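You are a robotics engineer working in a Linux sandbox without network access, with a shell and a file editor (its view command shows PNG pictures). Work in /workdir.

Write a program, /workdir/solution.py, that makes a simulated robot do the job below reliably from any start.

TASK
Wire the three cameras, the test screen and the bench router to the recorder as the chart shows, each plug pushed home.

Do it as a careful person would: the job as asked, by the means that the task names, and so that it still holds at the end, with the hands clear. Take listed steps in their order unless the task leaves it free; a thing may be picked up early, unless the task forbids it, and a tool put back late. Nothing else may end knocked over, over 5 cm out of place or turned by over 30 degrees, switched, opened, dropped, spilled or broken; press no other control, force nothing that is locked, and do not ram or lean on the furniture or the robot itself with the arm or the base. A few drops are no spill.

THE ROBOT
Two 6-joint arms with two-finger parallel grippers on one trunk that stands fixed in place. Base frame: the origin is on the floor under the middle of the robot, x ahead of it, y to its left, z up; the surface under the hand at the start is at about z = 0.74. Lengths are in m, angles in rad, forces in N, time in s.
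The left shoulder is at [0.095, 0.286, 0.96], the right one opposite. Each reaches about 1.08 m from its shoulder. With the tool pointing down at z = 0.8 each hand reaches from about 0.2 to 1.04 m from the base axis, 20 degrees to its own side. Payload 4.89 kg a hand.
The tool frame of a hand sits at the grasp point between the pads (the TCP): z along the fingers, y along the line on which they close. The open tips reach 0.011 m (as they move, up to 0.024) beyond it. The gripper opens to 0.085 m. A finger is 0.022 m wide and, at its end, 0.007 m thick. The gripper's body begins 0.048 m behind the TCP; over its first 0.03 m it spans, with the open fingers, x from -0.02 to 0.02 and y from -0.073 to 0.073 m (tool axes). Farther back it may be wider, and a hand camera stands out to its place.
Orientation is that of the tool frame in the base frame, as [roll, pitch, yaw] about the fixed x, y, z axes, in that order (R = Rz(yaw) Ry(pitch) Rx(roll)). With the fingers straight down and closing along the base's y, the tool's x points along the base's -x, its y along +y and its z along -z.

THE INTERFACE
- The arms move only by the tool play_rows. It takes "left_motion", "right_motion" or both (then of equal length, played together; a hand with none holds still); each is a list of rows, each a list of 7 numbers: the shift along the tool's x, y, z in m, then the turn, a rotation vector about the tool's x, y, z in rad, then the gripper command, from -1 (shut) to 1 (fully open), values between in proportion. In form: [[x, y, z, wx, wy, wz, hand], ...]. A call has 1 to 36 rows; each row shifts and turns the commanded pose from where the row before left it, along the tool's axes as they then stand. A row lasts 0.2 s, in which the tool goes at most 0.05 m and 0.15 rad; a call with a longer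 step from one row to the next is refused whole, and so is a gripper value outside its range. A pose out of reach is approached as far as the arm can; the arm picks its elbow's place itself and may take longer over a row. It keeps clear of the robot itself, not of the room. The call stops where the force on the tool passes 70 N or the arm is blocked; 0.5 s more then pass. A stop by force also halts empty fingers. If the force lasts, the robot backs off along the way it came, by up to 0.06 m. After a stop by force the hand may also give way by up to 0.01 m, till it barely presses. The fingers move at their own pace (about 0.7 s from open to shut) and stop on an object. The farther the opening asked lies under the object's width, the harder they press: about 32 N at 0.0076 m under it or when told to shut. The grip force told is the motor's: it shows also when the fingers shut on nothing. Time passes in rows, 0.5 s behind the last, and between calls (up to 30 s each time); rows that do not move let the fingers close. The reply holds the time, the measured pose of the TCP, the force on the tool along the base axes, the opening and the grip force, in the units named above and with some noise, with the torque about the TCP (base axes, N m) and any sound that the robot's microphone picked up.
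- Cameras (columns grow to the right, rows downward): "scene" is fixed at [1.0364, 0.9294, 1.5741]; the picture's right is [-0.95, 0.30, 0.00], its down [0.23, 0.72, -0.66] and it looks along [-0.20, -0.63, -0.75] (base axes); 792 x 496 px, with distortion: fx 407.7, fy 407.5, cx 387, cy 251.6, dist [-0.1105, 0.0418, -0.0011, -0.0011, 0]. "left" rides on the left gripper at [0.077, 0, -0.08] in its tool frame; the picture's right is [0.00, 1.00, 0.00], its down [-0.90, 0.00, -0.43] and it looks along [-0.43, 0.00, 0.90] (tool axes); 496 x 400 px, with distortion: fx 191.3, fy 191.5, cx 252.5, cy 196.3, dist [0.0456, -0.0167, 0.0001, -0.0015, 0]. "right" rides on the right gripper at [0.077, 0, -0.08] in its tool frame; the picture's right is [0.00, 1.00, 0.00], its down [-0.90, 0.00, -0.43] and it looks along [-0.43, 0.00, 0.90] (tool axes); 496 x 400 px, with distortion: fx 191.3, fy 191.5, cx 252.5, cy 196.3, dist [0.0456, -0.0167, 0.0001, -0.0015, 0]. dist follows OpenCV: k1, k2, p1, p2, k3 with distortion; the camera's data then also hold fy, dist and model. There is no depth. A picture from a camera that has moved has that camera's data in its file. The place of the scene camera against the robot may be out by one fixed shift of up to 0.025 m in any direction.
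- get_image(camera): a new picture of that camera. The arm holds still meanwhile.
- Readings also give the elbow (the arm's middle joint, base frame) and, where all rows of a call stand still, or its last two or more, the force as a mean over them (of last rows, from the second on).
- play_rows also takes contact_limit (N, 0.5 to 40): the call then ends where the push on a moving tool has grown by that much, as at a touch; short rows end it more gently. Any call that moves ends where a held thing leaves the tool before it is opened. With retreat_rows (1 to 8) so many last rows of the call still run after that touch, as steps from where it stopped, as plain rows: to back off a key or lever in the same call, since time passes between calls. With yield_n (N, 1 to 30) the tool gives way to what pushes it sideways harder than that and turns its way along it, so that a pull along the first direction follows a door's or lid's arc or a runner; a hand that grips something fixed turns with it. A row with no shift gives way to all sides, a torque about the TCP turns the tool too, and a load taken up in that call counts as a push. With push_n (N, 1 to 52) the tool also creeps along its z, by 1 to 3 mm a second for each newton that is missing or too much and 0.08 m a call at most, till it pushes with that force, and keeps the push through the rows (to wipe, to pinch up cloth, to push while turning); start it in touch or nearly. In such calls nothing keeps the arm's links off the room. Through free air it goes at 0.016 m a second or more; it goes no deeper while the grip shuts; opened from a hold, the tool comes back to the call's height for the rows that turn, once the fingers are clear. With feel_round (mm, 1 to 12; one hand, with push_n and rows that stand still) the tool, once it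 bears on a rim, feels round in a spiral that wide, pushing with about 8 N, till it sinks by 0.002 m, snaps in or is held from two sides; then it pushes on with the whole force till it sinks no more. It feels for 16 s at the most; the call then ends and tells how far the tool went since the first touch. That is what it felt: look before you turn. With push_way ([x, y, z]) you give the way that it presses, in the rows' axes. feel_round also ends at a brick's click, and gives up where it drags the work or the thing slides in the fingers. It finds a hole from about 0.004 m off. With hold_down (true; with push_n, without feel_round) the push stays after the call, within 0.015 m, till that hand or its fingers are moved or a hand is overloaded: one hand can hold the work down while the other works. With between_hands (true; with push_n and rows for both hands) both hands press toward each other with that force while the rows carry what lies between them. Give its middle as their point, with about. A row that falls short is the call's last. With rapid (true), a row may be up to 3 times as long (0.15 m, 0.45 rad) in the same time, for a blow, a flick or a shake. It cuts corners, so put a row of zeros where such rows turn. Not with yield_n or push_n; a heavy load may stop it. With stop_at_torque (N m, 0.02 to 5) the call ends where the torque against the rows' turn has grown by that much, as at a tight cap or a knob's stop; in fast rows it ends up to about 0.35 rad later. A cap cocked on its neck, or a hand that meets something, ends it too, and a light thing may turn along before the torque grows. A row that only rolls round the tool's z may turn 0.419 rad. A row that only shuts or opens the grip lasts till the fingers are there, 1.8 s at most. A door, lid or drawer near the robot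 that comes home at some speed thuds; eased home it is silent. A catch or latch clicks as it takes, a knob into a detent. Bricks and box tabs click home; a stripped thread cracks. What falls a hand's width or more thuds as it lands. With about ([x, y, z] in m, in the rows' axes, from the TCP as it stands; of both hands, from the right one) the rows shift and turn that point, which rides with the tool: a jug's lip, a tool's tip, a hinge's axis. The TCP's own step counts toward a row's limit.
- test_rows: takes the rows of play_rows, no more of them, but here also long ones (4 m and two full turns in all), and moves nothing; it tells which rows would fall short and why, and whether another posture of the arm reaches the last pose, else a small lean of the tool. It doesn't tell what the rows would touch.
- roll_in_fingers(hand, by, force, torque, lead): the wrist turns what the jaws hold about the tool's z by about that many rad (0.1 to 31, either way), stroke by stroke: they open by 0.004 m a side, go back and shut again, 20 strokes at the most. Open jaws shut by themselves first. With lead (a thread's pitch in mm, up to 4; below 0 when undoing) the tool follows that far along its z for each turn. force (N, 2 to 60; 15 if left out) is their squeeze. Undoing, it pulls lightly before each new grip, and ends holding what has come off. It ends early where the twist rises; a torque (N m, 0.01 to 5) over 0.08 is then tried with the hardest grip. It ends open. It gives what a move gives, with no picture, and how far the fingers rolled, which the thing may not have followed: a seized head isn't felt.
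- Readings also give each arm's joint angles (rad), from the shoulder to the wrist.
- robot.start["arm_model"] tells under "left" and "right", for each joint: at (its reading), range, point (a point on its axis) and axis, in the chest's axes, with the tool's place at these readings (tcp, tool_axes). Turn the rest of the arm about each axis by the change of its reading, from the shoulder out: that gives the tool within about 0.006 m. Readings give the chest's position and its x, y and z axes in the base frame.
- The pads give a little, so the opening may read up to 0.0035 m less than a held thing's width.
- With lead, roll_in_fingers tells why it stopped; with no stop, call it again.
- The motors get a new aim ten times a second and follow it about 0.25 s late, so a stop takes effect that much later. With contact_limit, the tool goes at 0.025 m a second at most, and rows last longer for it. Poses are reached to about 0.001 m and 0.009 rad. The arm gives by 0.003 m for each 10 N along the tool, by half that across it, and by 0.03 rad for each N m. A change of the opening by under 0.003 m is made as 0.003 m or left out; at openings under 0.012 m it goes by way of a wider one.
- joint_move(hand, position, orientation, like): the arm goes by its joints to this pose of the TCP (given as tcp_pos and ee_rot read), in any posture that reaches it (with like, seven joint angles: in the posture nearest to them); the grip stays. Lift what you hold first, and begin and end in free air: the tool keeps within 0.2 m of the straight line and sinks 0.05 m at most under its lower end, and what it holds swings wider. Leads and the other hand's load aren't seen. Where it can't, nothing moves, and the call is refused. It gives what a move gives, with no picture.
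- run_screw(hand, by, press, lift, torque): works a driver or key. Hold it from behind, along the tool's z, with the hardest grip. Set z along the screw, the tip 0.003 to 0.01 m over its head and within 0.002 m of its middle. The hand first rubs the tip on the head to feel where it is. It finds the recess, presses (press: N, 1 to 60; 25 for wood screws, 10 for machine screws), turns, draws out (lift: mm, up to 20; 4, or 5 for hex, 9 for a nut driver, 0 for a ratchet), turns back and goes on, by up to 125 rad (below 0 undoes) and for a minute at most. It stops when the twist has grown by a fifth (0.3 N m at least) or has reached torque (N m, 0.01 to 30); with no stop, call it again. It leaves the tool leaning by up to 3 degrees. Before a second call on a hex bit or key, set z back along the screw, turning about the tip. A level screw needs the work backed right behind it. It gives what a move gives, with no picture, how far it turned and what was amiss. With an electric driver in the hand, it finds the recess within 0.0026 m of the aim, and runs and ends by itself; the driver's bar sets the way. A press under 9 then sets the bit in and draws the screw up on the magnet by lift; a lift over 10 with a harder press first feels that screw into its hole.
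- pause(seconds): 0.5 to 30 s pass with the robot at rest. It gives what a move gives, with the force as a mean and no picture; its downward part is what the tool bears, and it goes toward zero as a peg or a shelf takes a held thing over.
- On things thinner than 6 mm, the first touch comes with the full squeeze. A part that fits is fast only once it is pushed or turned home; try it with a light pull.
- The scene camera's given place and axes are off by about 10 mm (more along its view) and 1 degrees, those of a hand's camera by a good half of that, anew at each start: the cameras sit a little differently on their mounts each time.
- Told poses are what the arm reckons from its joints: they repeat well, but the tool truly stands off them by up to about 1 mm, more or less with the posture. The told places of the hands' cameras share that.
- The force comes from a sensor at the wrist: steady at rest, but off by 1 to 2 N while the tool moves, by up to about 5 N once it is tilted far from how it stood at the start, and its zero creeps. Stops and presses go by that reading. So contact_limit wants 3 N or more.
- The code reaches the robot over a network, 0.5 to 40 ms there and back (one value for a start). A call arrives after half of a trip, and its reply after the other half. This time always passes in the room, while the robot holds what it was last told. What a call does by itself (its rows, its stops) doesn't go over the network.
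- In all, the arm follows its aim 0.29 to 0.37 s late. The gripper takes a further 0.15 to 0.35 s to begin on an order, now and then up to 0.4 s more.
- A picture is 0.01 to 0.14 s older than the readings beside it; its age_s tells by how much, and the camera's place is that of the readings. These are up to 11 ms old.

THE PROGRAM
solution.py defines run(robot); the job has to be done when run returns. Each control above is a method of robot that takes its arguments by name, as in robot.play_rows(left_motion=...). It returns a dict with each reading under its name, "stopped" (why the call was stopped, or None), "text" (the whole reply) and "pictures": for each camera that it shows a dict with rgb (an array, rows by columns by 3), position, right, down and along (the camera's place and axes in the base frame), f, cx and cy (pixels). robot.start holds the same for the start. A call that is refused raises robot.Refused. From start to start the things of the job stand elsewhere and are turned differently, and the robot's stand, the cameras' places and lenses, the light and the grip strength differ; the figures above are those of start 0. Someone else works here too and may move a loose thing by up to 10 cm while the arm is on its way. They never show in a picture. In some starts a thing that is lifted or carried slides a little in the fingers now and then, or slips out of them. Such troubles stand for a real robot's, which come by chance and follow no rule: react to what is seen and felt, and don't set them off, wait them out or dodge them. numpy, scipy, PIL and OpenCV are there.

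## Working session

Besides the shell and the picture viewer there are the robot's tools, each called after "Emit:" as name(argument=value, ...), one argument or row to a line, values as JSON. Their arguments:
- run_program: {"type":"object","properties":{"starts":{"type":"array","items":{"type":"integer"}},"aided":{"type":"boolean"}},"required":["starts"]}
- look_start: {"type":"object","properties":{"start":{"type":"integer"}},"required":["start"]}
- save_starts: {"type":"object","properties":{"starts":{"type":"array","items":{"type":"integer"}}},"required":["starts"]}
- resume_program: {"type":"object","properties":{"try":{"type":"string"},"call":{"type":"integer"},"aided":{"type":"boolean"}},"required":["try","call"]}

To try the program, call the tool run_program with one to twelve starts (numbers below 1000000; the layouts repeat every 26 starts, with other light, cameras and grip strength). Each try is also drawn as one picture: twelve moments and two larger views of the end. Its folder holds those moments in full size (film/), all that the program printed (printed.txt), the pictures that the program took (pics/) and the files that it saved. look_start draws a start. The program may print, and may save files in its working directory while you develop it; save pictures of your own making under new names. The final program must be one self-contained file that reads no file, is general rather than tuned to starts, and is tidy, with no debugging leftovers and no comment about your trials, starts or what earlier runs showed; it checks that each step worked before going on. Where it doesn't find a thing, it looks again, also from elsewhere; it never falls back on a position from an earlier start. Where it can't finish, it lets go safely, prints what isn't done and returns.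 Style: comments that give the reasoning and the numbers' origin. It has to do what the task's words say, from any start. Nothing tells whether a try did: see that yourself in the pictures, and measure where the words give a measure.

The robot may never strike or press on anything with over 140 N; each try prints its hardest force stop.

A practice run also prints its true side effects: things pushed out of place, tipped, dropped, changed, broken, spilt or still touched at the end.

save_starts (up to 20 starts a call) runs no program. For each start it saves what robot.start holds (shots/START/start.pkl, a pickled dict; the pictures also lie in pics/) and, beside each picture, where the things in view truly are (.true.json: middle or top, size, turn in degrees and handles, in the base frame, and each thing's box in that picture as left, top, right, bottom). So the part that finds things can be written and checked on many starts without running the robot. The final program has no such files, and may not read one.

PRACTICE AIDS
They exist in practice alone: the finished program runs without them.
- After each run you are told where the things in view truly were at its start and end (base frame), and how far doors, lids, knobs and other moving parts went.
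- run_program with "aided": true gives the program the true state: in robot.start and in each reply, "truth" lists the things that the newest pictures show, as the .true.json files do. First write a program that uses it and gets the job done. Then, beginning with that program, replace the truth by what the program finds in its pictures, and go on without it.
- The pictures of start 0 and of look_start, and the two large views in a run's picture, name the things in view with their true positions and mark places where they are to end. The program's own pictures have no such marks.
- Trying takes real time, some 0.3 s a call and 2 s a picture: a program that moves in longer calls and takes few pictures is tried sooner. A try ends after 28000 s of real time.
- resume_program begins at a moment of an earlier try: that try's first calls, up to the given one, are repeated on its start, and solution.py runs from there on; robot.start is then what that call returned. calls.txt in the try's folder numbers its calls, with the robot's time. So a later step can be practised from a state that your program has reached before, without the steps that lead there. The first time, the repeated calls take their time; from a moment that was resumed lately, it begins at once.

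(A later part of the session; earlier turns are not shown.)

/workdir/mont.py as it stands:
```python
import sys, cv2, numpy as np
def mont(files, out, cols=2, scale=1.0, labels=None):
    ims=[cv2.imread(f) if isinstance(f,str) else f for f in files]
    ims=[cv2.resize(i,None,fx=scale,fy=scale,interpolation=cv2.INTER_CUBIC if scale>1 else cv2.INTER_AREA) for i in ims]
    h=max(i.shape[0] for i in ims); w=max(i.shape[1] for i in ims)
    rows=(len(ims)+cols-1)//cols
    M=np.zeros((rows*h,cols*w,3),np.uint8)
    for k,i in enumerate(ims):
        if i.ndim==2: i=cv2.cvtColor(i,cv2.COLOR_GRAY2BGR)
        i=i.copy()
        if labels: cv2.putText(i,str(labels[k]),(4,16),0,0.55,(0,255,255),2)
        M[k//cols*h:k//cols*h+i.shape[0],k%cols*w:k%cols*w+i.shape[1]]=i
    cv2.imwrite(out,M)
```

View /workdir/v/scA.png

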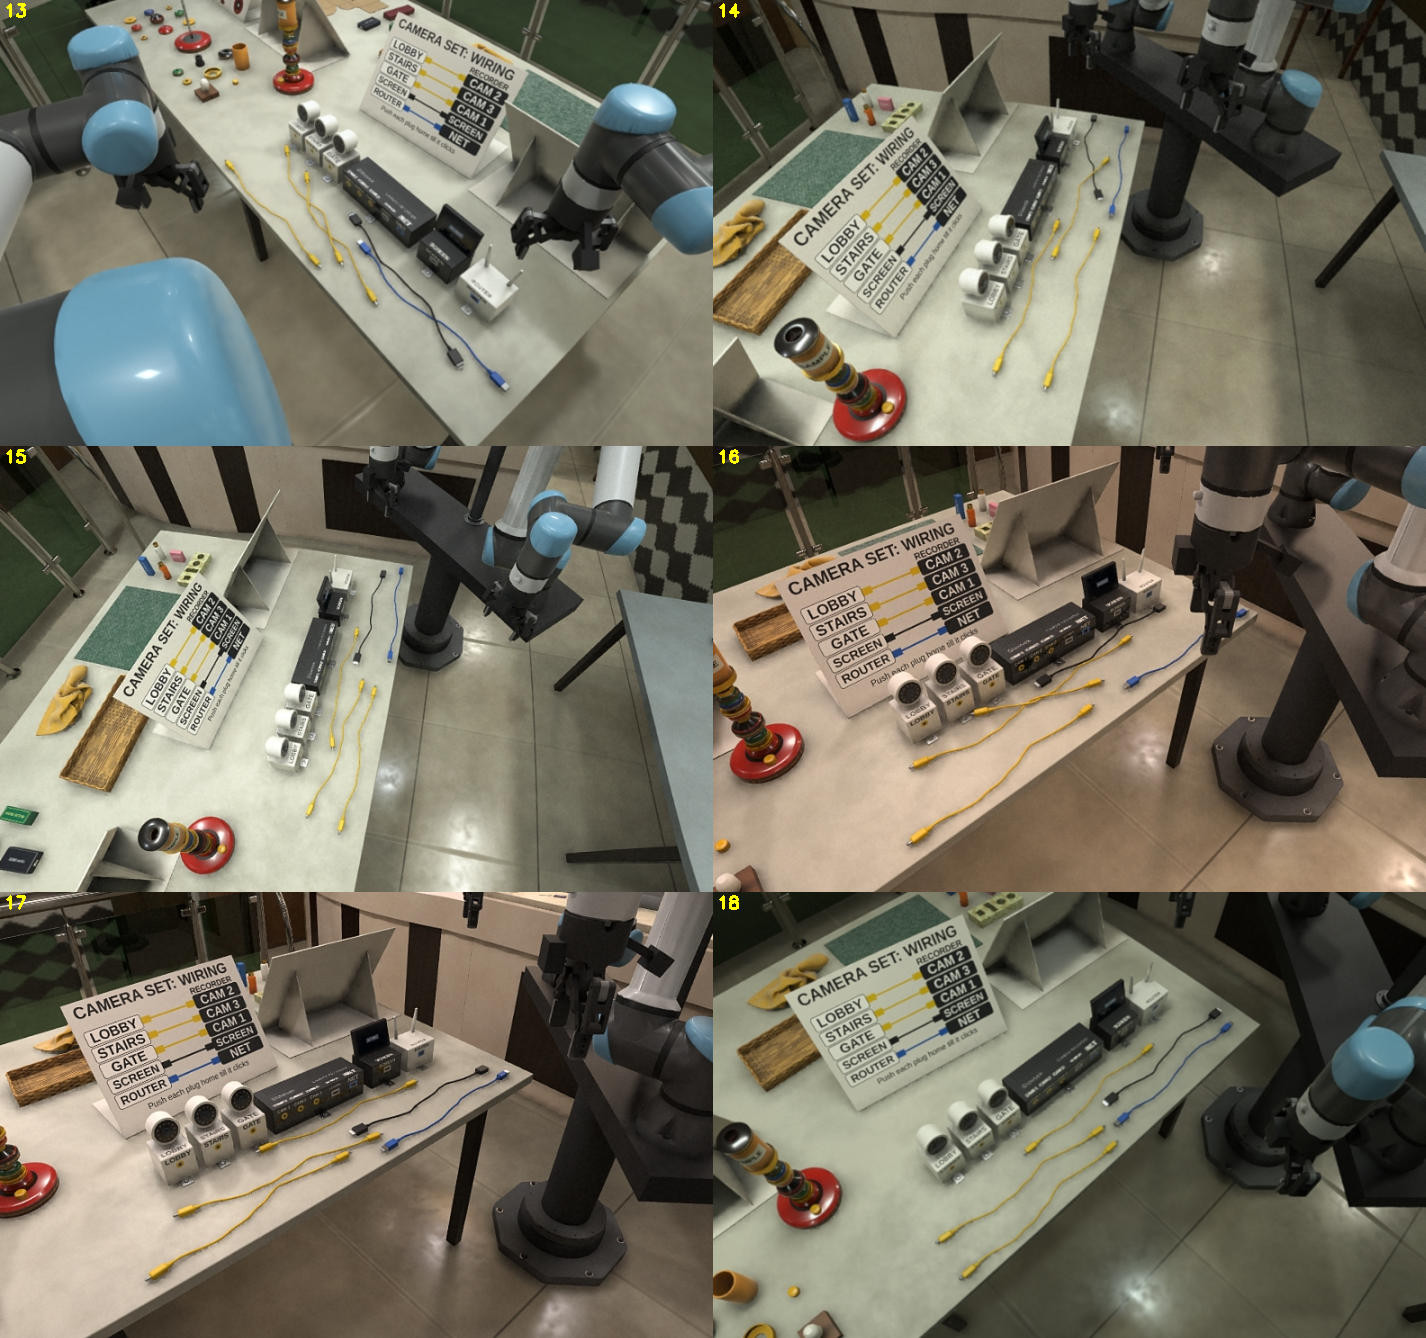

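View /workdir/v/scB.png

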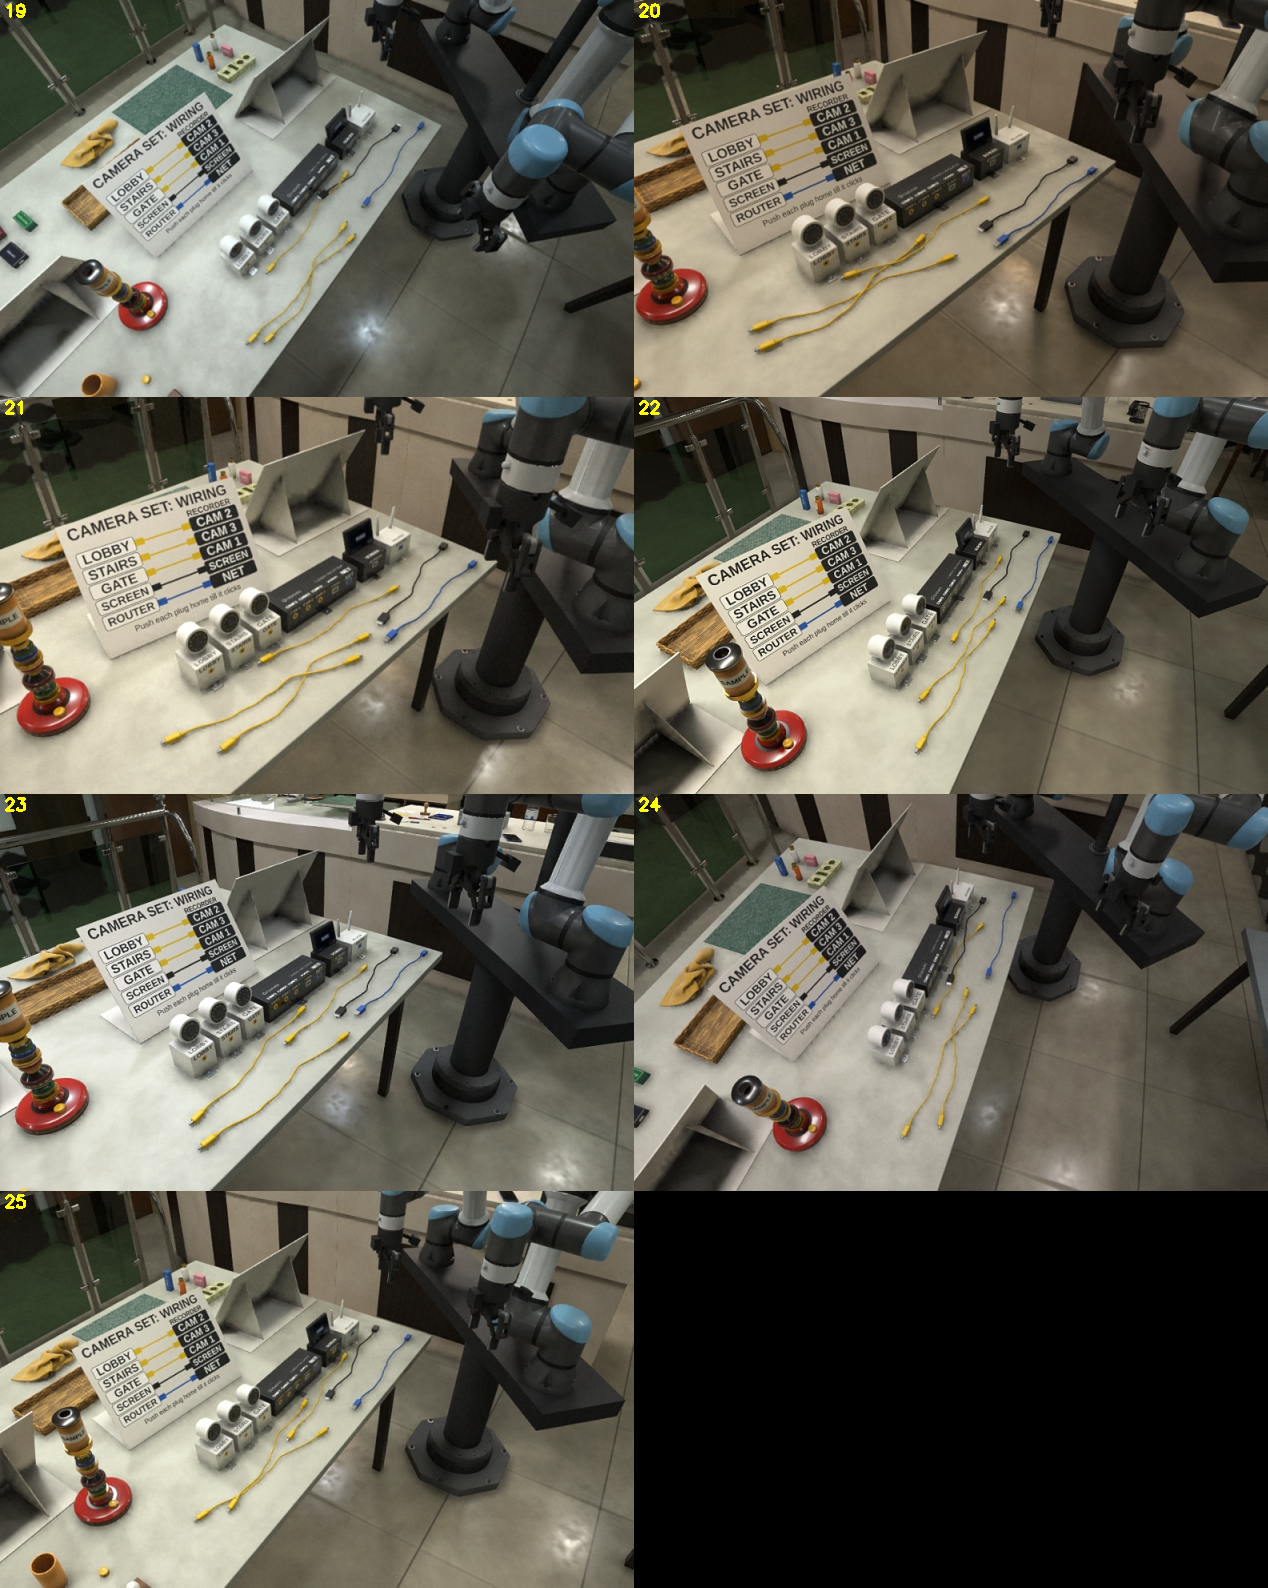

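```bash
cd /workdir; python3 - <<'E'
import json
for c in ['scene','left','right']:
    for t in json.load(open(f'shots/4/pics/000_{c}.true.json'))['things']:
        if 'plug' not in t['name'] and 'lead' not in t['name']: print(c,t)
E
mkdir -p dev; cat > dev/base0.py <<'E'
import numpy as np, cv2, pickle
from scipy.spatial.transform import Rotation as Rot

def tool_R(heading, tilt=0.0, roll=0.0):
    """tool -x along heading; tilt leans the fingers toward the heading"""
    return (Rot.from_euler('z', heading)*Rot.from_euler('x',roll)*Rot.from_euler('y', -tilt)).as_matrix() @ np.diag([-1.,1,-1])

class Arm:
    def __init__(s, robot, name):
        s.r=robot; s.n=name; s.last=robot.start; s.grip=1.0; s.sync()
    def sync(s):
        s.p=np.array(s.last[s.n+'_tcp_pos']); s.R=Rot.from_euler('xyz',s.last[s.n+'_ee_rot']).as_matrix()
    def rows(s,p,R,step=0.04,turn=0.13,n=1):
        w=Rot.from_matrix(s.R.T@R).as_rotvec()
        n=int(max(n,np.ceil(np.linalg.norm(p-s.p)/step),np.ceil(np.linalg.norm(w)/turn)))
        out=[];Rk=s.R
        for k in range(n):
            out.append([*map(float,Rk.T@(p-s.p)/n),*map(float,w/n),float(s.grip)])
            Rk=Rk@Rot.from_rotvec(w/n).as_matrix()
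        return out
    def go(s,p,R=None,step=0.04,turn=0.13,n=1,**kw):
        p=np.array(p,float); R=s.R if R is None else R
        rows=s.rows(p,R,step,turn,n)
        for k in range(0,len(rows),36):
            s.last=s.r.play_rows(**{s.n+'_motion':rows[k:k+36]},**kw)
            if s.last['stopped']:
                print('STOP',s.last['stopped']); s.sync(); return s.last
        s.p=p;s.R=R
        return s.last
    def err(s):
        return np.round((np.array(s.last[s.n+'_tcp_pos'])-s.p)*1000,1), np.round(Rot.from_matrix(Rot.from_euler('xyz',s.last[s.n+'_ee_rot']).as_matrix()@s.R.T).as_rotvec(),4)
E
cat dev/base0.py > solution.py; cat >> solution.py <<'E'
def run(robot):
    L=Arm(robot,'left'); Rr=Arm(robot,'right')
    d=np.radians
    r=Rr.go([0.35,-0.45,1.1]); print(r['text']); print(r.keys(), r['pictures'].keys())
    u=np.array([np.cos(d(45)),np.sin(d(45)),0]); n=np.array([u[1],-u[0],0]); z=np.array([0,0,1.])
    o=np.array([0.74,0.235,0.74])
    for a in (0.25,0,-0.25):
        L.go(o+a*u-0.06*n+0.2*z,tool_R(d(-45),0)); print(L.err(),L.last['time'],L.last['left_joint angles'])
        r=robot.get_image(camera='left')
    print(r['text'])
    for a in (-0.3,-0.2,-0.1,0,0.1,0.2,0.3):
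        L.go(o+a*u-0.04*n+0.06*z,tool_R(d(-45),d(25))); print(L.err(),L.last['time'],L.last['left_joint angles'])
        r=robot.get_image(camera='left')
    robot.get_image(camera='scene')
    print(L.last['text'])
    L.go(L.p+0.1*z)
    for t in robot.start['truth']:
        if 'plug' in t['name'] and t['centre'][0]<0.8:
            h=d(t['yaw']+90); h=(h+np.pi)%(2*np.pi)-np.pi
            c=np.array(t['centre'])
            L.go(L.p,tool_R(d(-45)))
            L.go(c+0.15*z,tool_R(h))
            L.go(c+0.03*z+0.03*np.array([np.cos(h),np.sin(h),0]),tool_R(h)); print(t,L.err(),L.last['left_joint angles'])
            robot.get_image(camera='left')
            L.go(c+0.15*z,tool_R(h))
E
```

```text
scene {'name': 'caddy leaflet', 'centre': [0.828, -0.199, 0.873], 'size': [0.42, 0.193, 0.265], 'yaw': 45.0, 'tilt': 0, 'foot_top_z': [0.74, 1.005], 'box': [243, 13, 387, 182]}
left {'name': 'caddy leaflet', 'centre': [0.828, -0.199, 0.873], 'size': [0.42, 0.193, 0.265], 'yaw': 45.0, 'tilt': 0, 'foot_top_z': [0.74, 1.005], 'box': [-17, 203, 86, 362]}
right {'name': 'caddy leaflet', 'centre': [0.828, -0.199, 0.873], 'size': [0.42, 0.193, 0.265], 'yaw': 45.0, 'tilt': 0, 'foot_top_z': [0.74, 1.005], 'box': [-17, 172, 242, 383]}
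```

Emit:
run_program(
  starts=[0],
  aided=true,
)

```text
start 0: the program ran to its end; ended at 82 s after 58 calls; force stops 0; side effects: none; picture: runs/003_start0/film.png
truly, at the start (base frame, m): yellow video lead middle [0.866, 0.404, 0.743]; yellow video plug middle [1.035, 0.509, 0.746], turned -57.0 degrees; yellow video plug middle [0.701, 0.29, 0.746], turned 124.0 degrees; yellow video lead middle [0.937, 0.508, 0.743]; yellow video plug middle [1.084, 0.644, 0.746], turned -47.0 degrees; yellow video plug middle [0.791, 0.372, 0.746], turned 133.0 degrees; yellow video lead middle [0.739, 0.235, 0.743]; yellow video plug middle [0.867, 0.387, 0.746], turned -39.0 degrees; yellow video plug middle [0.611, 0.082, 0.746], turned 141.0 degrees; black screen lead middle [0.568, 0.1, 0.743]; black screen plug middle [0.716, 0.234, 0.746], turned -48.0 degrees; black screen plug middle [0.421, -0.034, 0.746], turned 132.0 degrees; blue network lead middle [0.523, 0.184, 0.743]; blue network plug middle [0.669, 0.324, 0.746], turned -46.0 degrees; blue network plug middle [0.377, 0.044, 0.746], turned 134.0 degrees
truly, at the end (base frame, m): yellow video lead middle [0.866, 0.404, 0.743]; yellow video plug middle [1.035, 0.509, 0.746], turned -57.0 degrees; yellow video plug middle [0.701, 0.29, 0.746], turned 124.0 degrees; yellow video lead middle [0.937, 0.508, 0.743]; yellow video plug middle [1.084, 0.644, 0.746], turned -47.0 degrees; yellow video plug middle [0.791, 0.372, 0.746], turned 133.0 degrees; yellow video lead middle [0.739, 0.235, 0.743]; yellow video plug middle [0.867, 0.387, 0.746], turned -39.0 degrees; yellow video plug middle [0.611, 0.082, 0.746], turned 141.0 degrees; black screen lead middle [0.568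, 0.1, 0.743]; black screen plug middle [0.716, 0.234, 0.746], turned -48.0 degrees; black screen plug middle [0.421, -0.034, 0.746], turned 132.0 degrees; blue network lead middle [0.523, 0.184, 0.743]; blue network plug middle [0.669, 0.324, 0.746], turned -46.0 degrees; blue network plug middle [0.377, 0.044, 0.746], turned 134.0 degrees
left_ft_torque: [0.23, -0.03, 0.11]
left_grip_width: 0.0853
left_grasp_force: 0.0
left_joint angles: [-0.328, 0.981, 0.0, 1.114, 2.295, 1.182, -1.072]
left_elbow: [0.3969, 0.5267, 1.1959]
right_tcp_pos: [0.3503, -0.4504, 1.1001]
right_ee_rot: [3.141, 0.002, -3.141]
right_wrist_force: [-0.2, -0.4, 0.1]
right_ft_torque: [0.06, -0.04, 0.01]
right_grip_width: 0.0853
right_grasp_force: 0.1
right_joint angles: [-0.581, -0.578, 0.0, 2.082, 1.504, 1.571, -0.581]
right_elbow: [-0.1299, -0.2871, 1.3159]
left joints allow a turn about the tool's z of: [1.92, -4.014]
chest position: [-0.0001, -0.0001, 0.9598]
chest axes: [[1.0, 0.0, 0.0001], [0.0, 1.0, 0.0001], [-0.0001, -0.0001, 1.0]]
{'name': 'yellow video plug', 'centre': [0.701, 0.29, 0.746], 'size': [0.013, 0.013, 0.05], 'yaw': 124.0, 'tilt': 90, 'foot_top_z': [0.74, 0.753]} (array([-0.2, -0. ,  0.2]), array([-0.003 , -0.002 , -0.0024])) [0.019, 0.628, 0.0, 1.759, 2.389, 1.567, -2.531]
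{'name': 'yellow video plug', 'centre': [0.791, 0.372, 0.746], 'size': [0.013, 0.013, 0.05], 'yaw': 133.0, 'tilt': 90, 'foot_top_z': [0.74, 0.753]} (array([-0.3,  0.1,  0.1]), array([0.0012, 0.0011, 0.0015])) [-0.093, 0.77, 0.0, 1.484, 2.251, 1.573, -2.482]
{'name': 'yellow video plug', 'centre': [0.611, 0.082, 0.746], 'size': [0.013, 0.013, 0.05], 'yaw': 141.0, 'tilt': 90, 'foot_top_z': [0.74, 0.753]} (array([15.6,  0.2, 31.8]), array([-0.0634, -0.0806,  0.0279])) [0.367, 0.593, 0.0, 1.752, 2.443, 1.543, -1.855]
{'name': 'black screen plug', 'centre': [0.716, 0.234, 0.746], 'size': [0.021, 0.012, 0.049], 'yaw': -48.0, 'tilt': 90, 'foot_top_z': [0.74, 0.752]} (array([0.6, 0.5, 0.1]), array([-0.001 ,  0.0018, -0.0004])) [0.045, 0.744, 0.0, 1.534, 2.276, 1.571, 0.78]
{'name': 'black screen plug', 'centre': [0.421, -0.034, 0.746], 'size': [0.021, 0.012, 0.049], 'yaw': 132.0, 'tilt': 90, 'foot_top_z': [0.74, 0.752]} (array([ 0.2,  0.8, -0.3]), array([ 0.0031, -0.0026,  0.002 ])) [0.719, 0.546, 0.0, 1.918, 2.464, 1.574, -1.686]
{'name': 'blue network plug', 'centre': [0.669, 0.324, 0.746], 'size': [0.015, 0.013, 0.051], 'yaw': -46.0, 'tilt': 90, 'foot_top_z': [0.74, 0.753]} (array([-0.2, -0. ,  0.5]), array([0.0004, 0.0004, 0.0036])) [-0.094, 0.632, 0.0, 1.751, 2.382, 1.571, 0.677]
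{'name': 'blue network plug', 'centre': [0.377, 0.044, 0.746], 'size': [0.015, 0.013, 0.051], 'yaw': 134.0, 'tilt': 90, 'foot_top_z': [0.74, 0.753]} (array([ 0.2,  0.4, -0.3]), array([0.0011, 0.0011, 0.0031])) [0.656, 0.408, 0.0, 2.175, 2.581, 1.571, -1.714]
```

```bash
cd /workdir; ls runs/003_start0 runs/003_start0/pics; head -c 2500 runs/003_start0/printed.txt; grep -n "array\|STOP" runs/003_start0/printed.txt | cut -c1-200 | head -12; head -5 runs/003_start0/calls.txt | cut -c1-300
```

```text
runs/003_start0:
calls.txt
film
film.png
pics
printed.txt
solution.py

runs/003_start0/pics:
000_left.json
000_left.png
000_right.json
000_right.png
000_scene.json
000_scene.png
004_left.json
004_left.png
006_left.json
006_left.png
008_left.json
008_left.png
011_left.json
011_left.png
013_left.json
013_left.png
015_left.json
015_left.png
017_left.json
017_left.png
019_left.json
019_left.png
022_left.json
022_left.png
024_left.json
024_left.png
025_scene.json
025_scene.png
031_left.json
031_left.png
037_left.json
037_left.png
044_left.json
044_left.png
050_left.json
050_left.png
057_left.json
057_left.png
063_left.json
063_left.png
070_left.json
070_left.png
time: 3.0
left_tcp_pos: [0.4665, 0.3867, 1.0844]
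left_ee_rot: [-3.14, 0.0, 3.141]
left_wrist_force: [0.3, 0.2, -0.1]
left_ft_torque: [-0.03, 0.04, 0.0]
left_grip_width: 0.0853
left_grasp_force: 0.1
left_joint angles: [-0.253, -0.248, 0.0, 1.936, 1.688, 1.569, -0.253]
left_elbow: [-0.039, 0.3871, 1.3721]
right_tcp_pos: [0.3495, -0.4496, 1.1002]
right_ee_rot: [3.138, 0.003, -3.141]
right_wrist_force: [-0.2, -0.2, -0.2]
right_ft_torque: [0.02, -0.04, 0.01]
right_grip_width: 0.0853
right_grasp_force: 0.1
right_joint angles: [-0.585, -0.581, 0.0, 2.084, 1.503, 1.566, -0.585]
right_elbow: [-0.1311, -0.2851, 1.3149]
right joints allow a turn about the tool's z of: [3.491, -2.443]
chest position: [0.0, -0.0, 0.9598]
chest axes: [[1.0, -0.0001, 0.0], [0.0001, 1.0, 0.0], [0.0, 0.0, 1.0]]
dict_keys(['stopped', 'text', 'time', 'left_tcp_pos', 'left_ee_rot', 'left_wrist_force', 'left_ft_torque', 'left_grip_width', 'left_grasp_force', 'left_joint angles', 'left_elbow', 'right_tcp_pos', 'right_ee_rot', 'right_wrist_force', 'right_ft_torque', 'right_grip_width', 'right_grasp_force', 'right_joint angles', 'right_elbow', "right joints allow a turn about the tool's z of", 'chest position', 'chest axes', 'truth', 'pictures']) dict_keys([])
(array([ 0. , -0.3,  0.1]), array([-0.0025, -0.0003, -0.0022])) 5.8 [-0.208, 0.841, 0.0, 0.887, 1.728, 1.567, -0.995]
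(array([ 0. ,  0.3, -0.2]), array([ 0.004 , -0.0011,  0.0018])) 7.8 [0.014, 0.443, 0.0, 1.555, 1.998, 1.574, -0.77]
(array([0.1, 0.1, 0.2]), array([ 0.004 , -0.0011,  0.0018])) 9.8 [0.367, 0.243, 0.0, 1.834, 2.077, 1.576, -0.417]
taken
(array([ 0.2,  0.3, -0.2]), array([0.0074, 0.0002, 0.0042])) 11.3 [0.394, 0.483, 0.0, 2.225, 3.114, 1.415, -0.358]
(array([ 0. ,  0.6, -0.3]), array([-0.0021,  0.0025,  0.0023])) 12.6 [0.199, 0.501, 0.0, 2.173, 3.042, 1.333, -0.539]
(array([0.2, 0.5, 0. ]), array([-0.0021,  0.0025,  0.0023])) 13.8 [0.038, 0.543, 0.0, 2.061, 2.932, 1.278, -0.695]
(array([0.9, 0.8, 0.7]), array([-0.0021,  0.0025,  0.0023])) 14.9 [-0.089, 0.611, 0.0, 1.899, 2.8, 1.239, -0.822]
(array([-0.2,  0.6,  0.3]), array([-0.0021,  0.0025,  0.0023])) 16.1 [-0.188, 0.703, 0.0, 1.696, 2.655, 1.213, -0.923]
(array([-0.1, -0.1,  0.5]), array([-0.0027,  0.0032,  0.0019])) 17.4 [-0.265, 0.826, 0.0, 1.44, 2.491, 1.194, -1.005]
(array([-0.6,  0.1,  0.9]), array([-0.0021,  0.0025,  0.0023])) 18.6 [-0.328, 0.981, 0.0, 1.114, 2.295, 1.182, -1.072]
time: 18.6
left_tcp_pos: [0.9232, 0.4755, 0.8009]
left_ee_rot: [-3.138, 0.436, 2.36]
lef22:(array([ 0. , -0.3,  0.1]), array([-0.0025, -0.0003, -0.0022])) 5.8 [-0.208, 0.841, 0.0, 0.887, 1.728, 1.567, -0.995]
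23:(array([ 0. ,  0.3, -0.2]), array([ 0.004 , -0.0011,  0.0018])) 7.8 [0.014, 0.443, 0.0, 1.555, 1.998, 1.574, -0.77]
24:(array([0.1, 0.1, 0.2]), array([ 0.004 , -0.0011,  0.0018])) 9.8 [0.367, 0.243, 0.0, 1.834, 2.077, 1.576, -0.417]
26:(array([ 0.2,  0.3, -0.2]), array([0.0074, 0.0002, 0.0042])) 11.3 [0.394, 0.483, 0.0, 2.225, 3.114, 1.415, -0.358]
27:(array([ 0. ,  0.6, -0.3]), array([-0.0021,  0.0025,  0.0023])) 12.6 [0.199, 0.501, 0.0, 2.173, 3.042, 1.333, -0.539]
28:(array([0.2, 0.5, 0. ]), array([-0.0021,  0.0025,  0.0023])) 13.8 [0.038, 0.543, 0.0, 2.061, 2.932, 1.278, -0.695]
29:(array([0.9, 0.8, 0.7]), array([-0.0021,  0.0025,  0.0023])) 14.9 [-0.089, 0.611, 0.0, 1.899, 2.8, 1.239, -0.822]
30:(array([-0.2,  0.6,  0.3]), array([-0.0021,  0.0025,  0.0023])) 16.1 [-0.188, 0.703, 0.0, 1.696, 2.655, 1.213, -0.923]
31:(array([-0.1, -0.1,  0.5]), array([-0.0027,  0.0032,  0.0019])) 17.4 [-0.265, 0.826, 0.0, 1.44, 2.491, 1.194, -1.005]
32:(array([-0.6,  0.1,  0.9]), array([-0.0021,  0.0025,  0.0023])) 18.6 [-0.328, 0.981, 0.0, 1.114, 2.295, 1.182, -1.072]
53:{'name': 'yellow video plug', 'centre': [0.701, 0.29, 0.746], 'size': [0.013, 0.013, 0.05], 'yaw': 124.0, 'tilt': 90, 'foot_top_z': [0.74, 0.753]} (array([-0.2, -0. ,  0.2]), array([-0.003 , -0.002
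54:{'name': 'yellow video plug', 'centre': [0.791, 0.372, 0.746], 'size': [0.013, 0.013, 0.05], 'yaw': 133.0, 'tilt': 90, 'foot_top_z': [0.74, 0.753]} (array([-0.3,  0.1,  0.1]), array([0.0012, 0.0011
1 3.0 s play_rows
2 5.8 s play_rows
3 5.8 s get_image
4 7.8 s play_rows
5 7.8 s get_image
```

View /workdir/runs/003_start0/film.png

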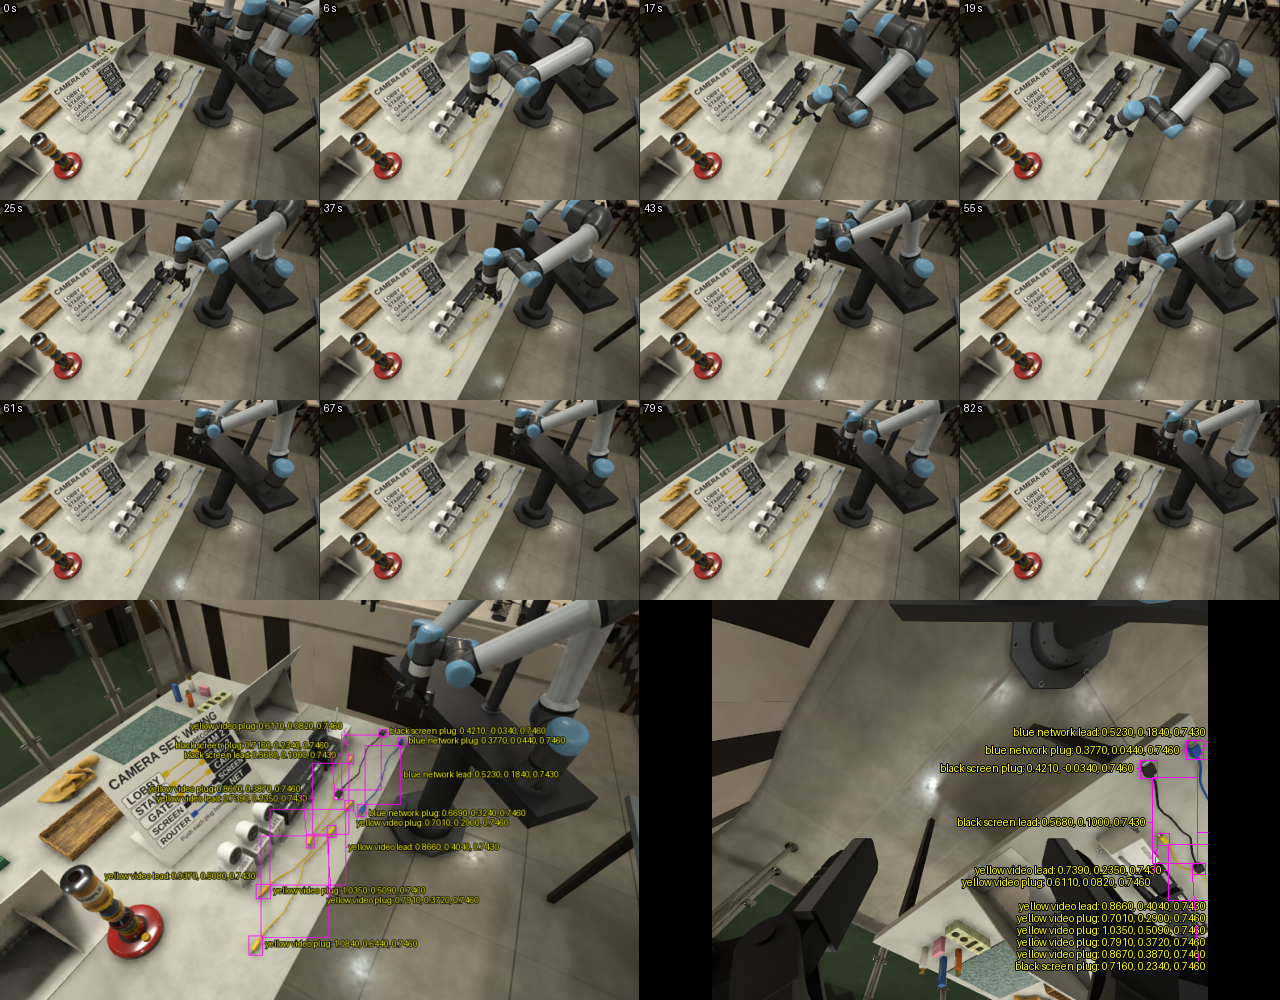

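```bash
cd /workdir; python3 -c "
from mont import *
p='runs/003_start0/pics/'
s=[4,6,8,11,13,15,17,19,22]; mont([p+f'{i:03d}_left.png' for i in s],'v/a.png',3,1.2,s)
s=[31,44,50,57,63,70]; mont([cv2.imread(p+f'{i:03d}_left.png')[120:280,170:330] for i in s],'v/b.png',3,3,s)
"
```

```text
(no output)
```

View /workdir/v/a.png

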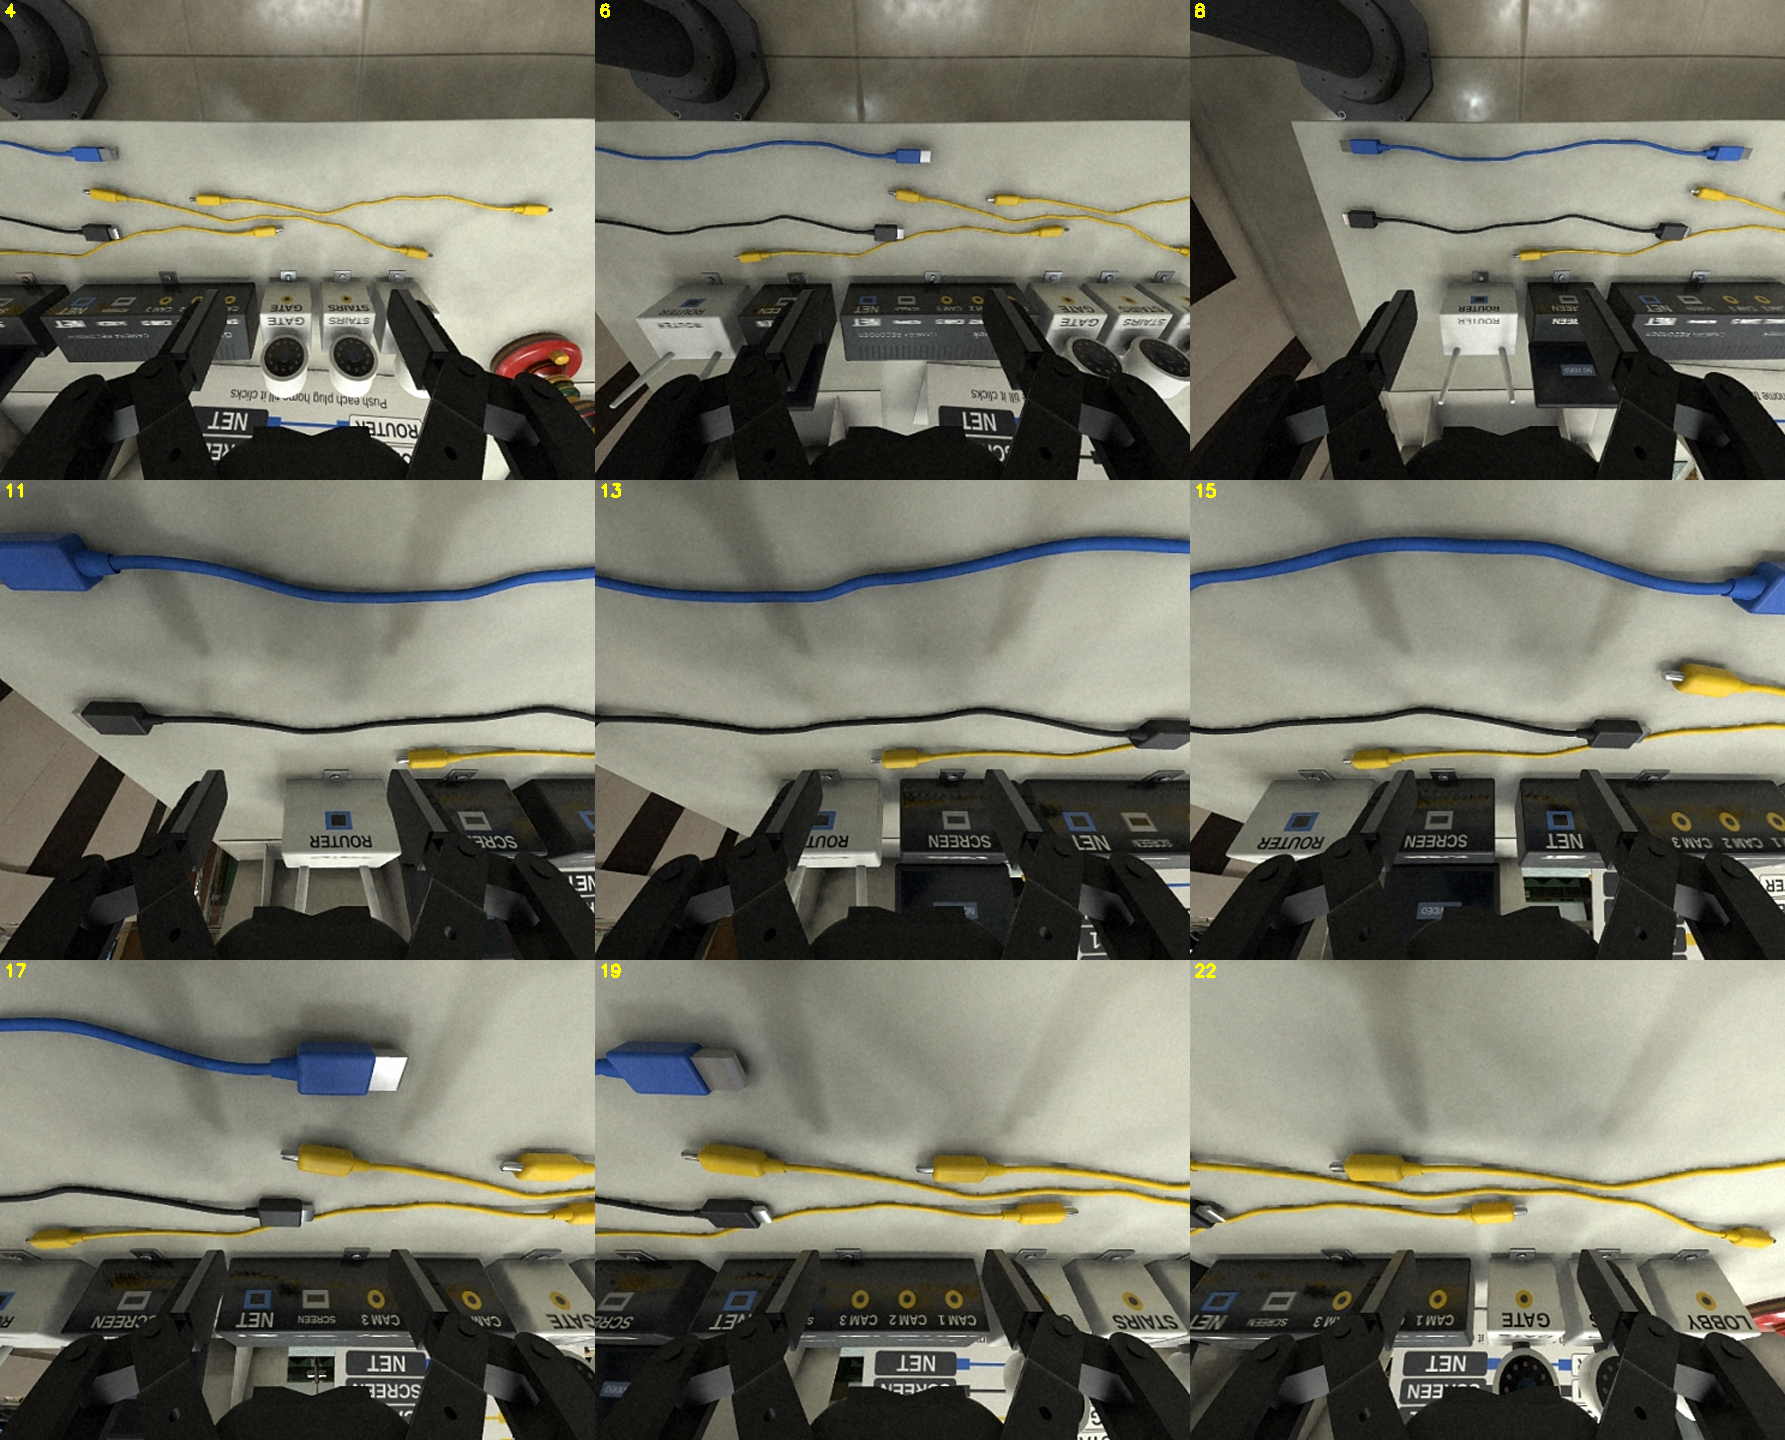

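View /workdir/v/b.png

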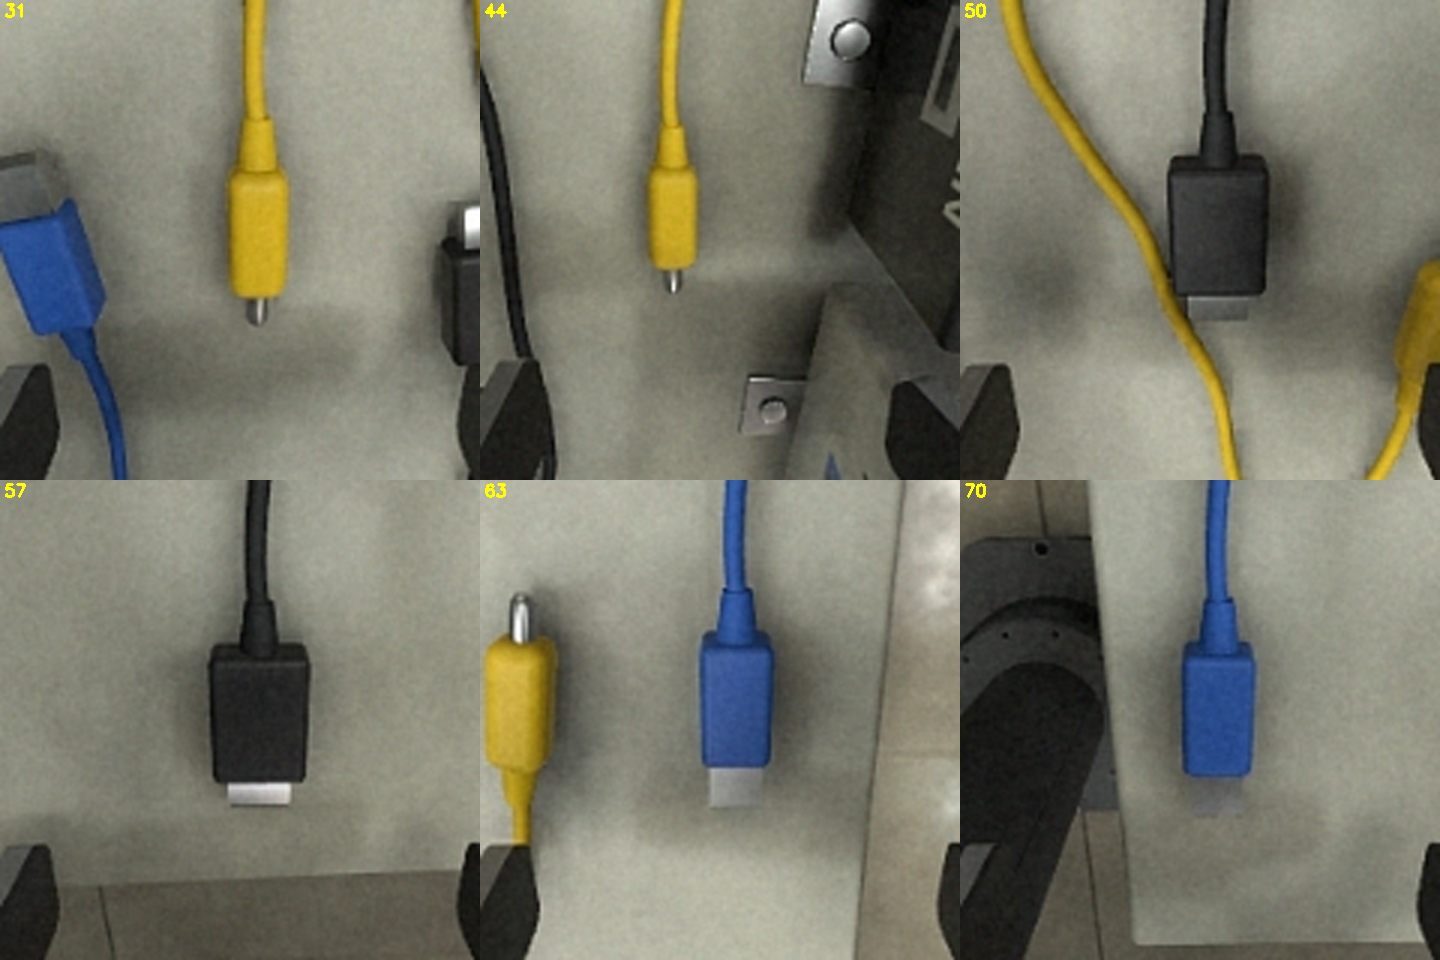

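```bash
cd /workdir; cat dev/base0.py > solution.py; cat >> solution.py <<'E'
def run(robot):
    L=Arm(robot,'left'); Rr=Arm(robot,'right')
    d=np.radians
    shots=[]
    def shot(c='left'):
        r=robot.get_image(camera=c)
        shots.append((c,r,{k:v for k,v in (L.last if L.last['time']>Rr.last['time'] else Rr.last).items() if k!='pictures'}))
        print(len(shots)-1,L.err(),L.last['time'],L.last['left_joint angles'],L.last['left_wrist_force'],L.last['left_grip_width'])
        return r
    r=Rr.go([0.35,-0.45,1.1])
    u=np.array([np.cos(d(45)),np.sin(d(45)),0]); n=np.array([u[1],-u[0],0]); z=np.array([0,0,1.])
    o=np.array([0.74,0.235,0.74])
    for a,b,c,h,t in [(0.15,-0.1,0.22,-45,55),(0.0,-0.1,0.22,-45,50),(0.2,-0.06,0.2,-45,20),(0,-0.06,0.2,-45,20),(-0.2,-0.06,0.2,-45,20),
                      (-0.2,-0.02,0.09,-45,45),(-0.1,-0.02,0.09,-45,45),(0,-0.02,0.09,-45,45),(0.1,-0.02,0.09,-45,45),(0.2,-0.02,0.09,-45,45),(0.3,-0.02,0.09,-45,45),
                      (0.25,-0.06,0.09,-85,35),(0.1,-0.06,0.09,-85,35),(-0.1,-0.06,0.09,-85,35),
                      (-0.15,-0.06,0.09,-5,35),(0.05,-0.06,0.09,-5,35),(0.25,-0.06,0.09,-5,35),
                      (0.1,-0.06,0.16,45,0),(0.1,-0.06,0.16,-45,0),(0.1,-0.06,0.16,-135,0)]:
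        L.go(o+a*u+b*n+c*z,tool_R(d(h),d(t))); L.go(L.p,n=2)
        r=shot()
    print(r.keys())
    # the left gripper from outside
    L.go([0.45,0.22,1.0],tool_R(d(-90),0))
    Rr.go([0.45,-0.05,1.05],tool_R(d(90),d(65)))
    for g in (1,-0.4,-0.7,-1):
        L.grip=g; L.go(L.p,n=4); shot('right'); shot()
    L.grip=-0.4; L.go(L.p,tool_R(0,0)); L.go(L.p,n=2); shot('right')
    L.grip=-0.7; L.go(L.p,n=4); shot('right')
    pickle.dump(shots,open('shots.pkl','wb'))
E
```

```text
(no output)
```

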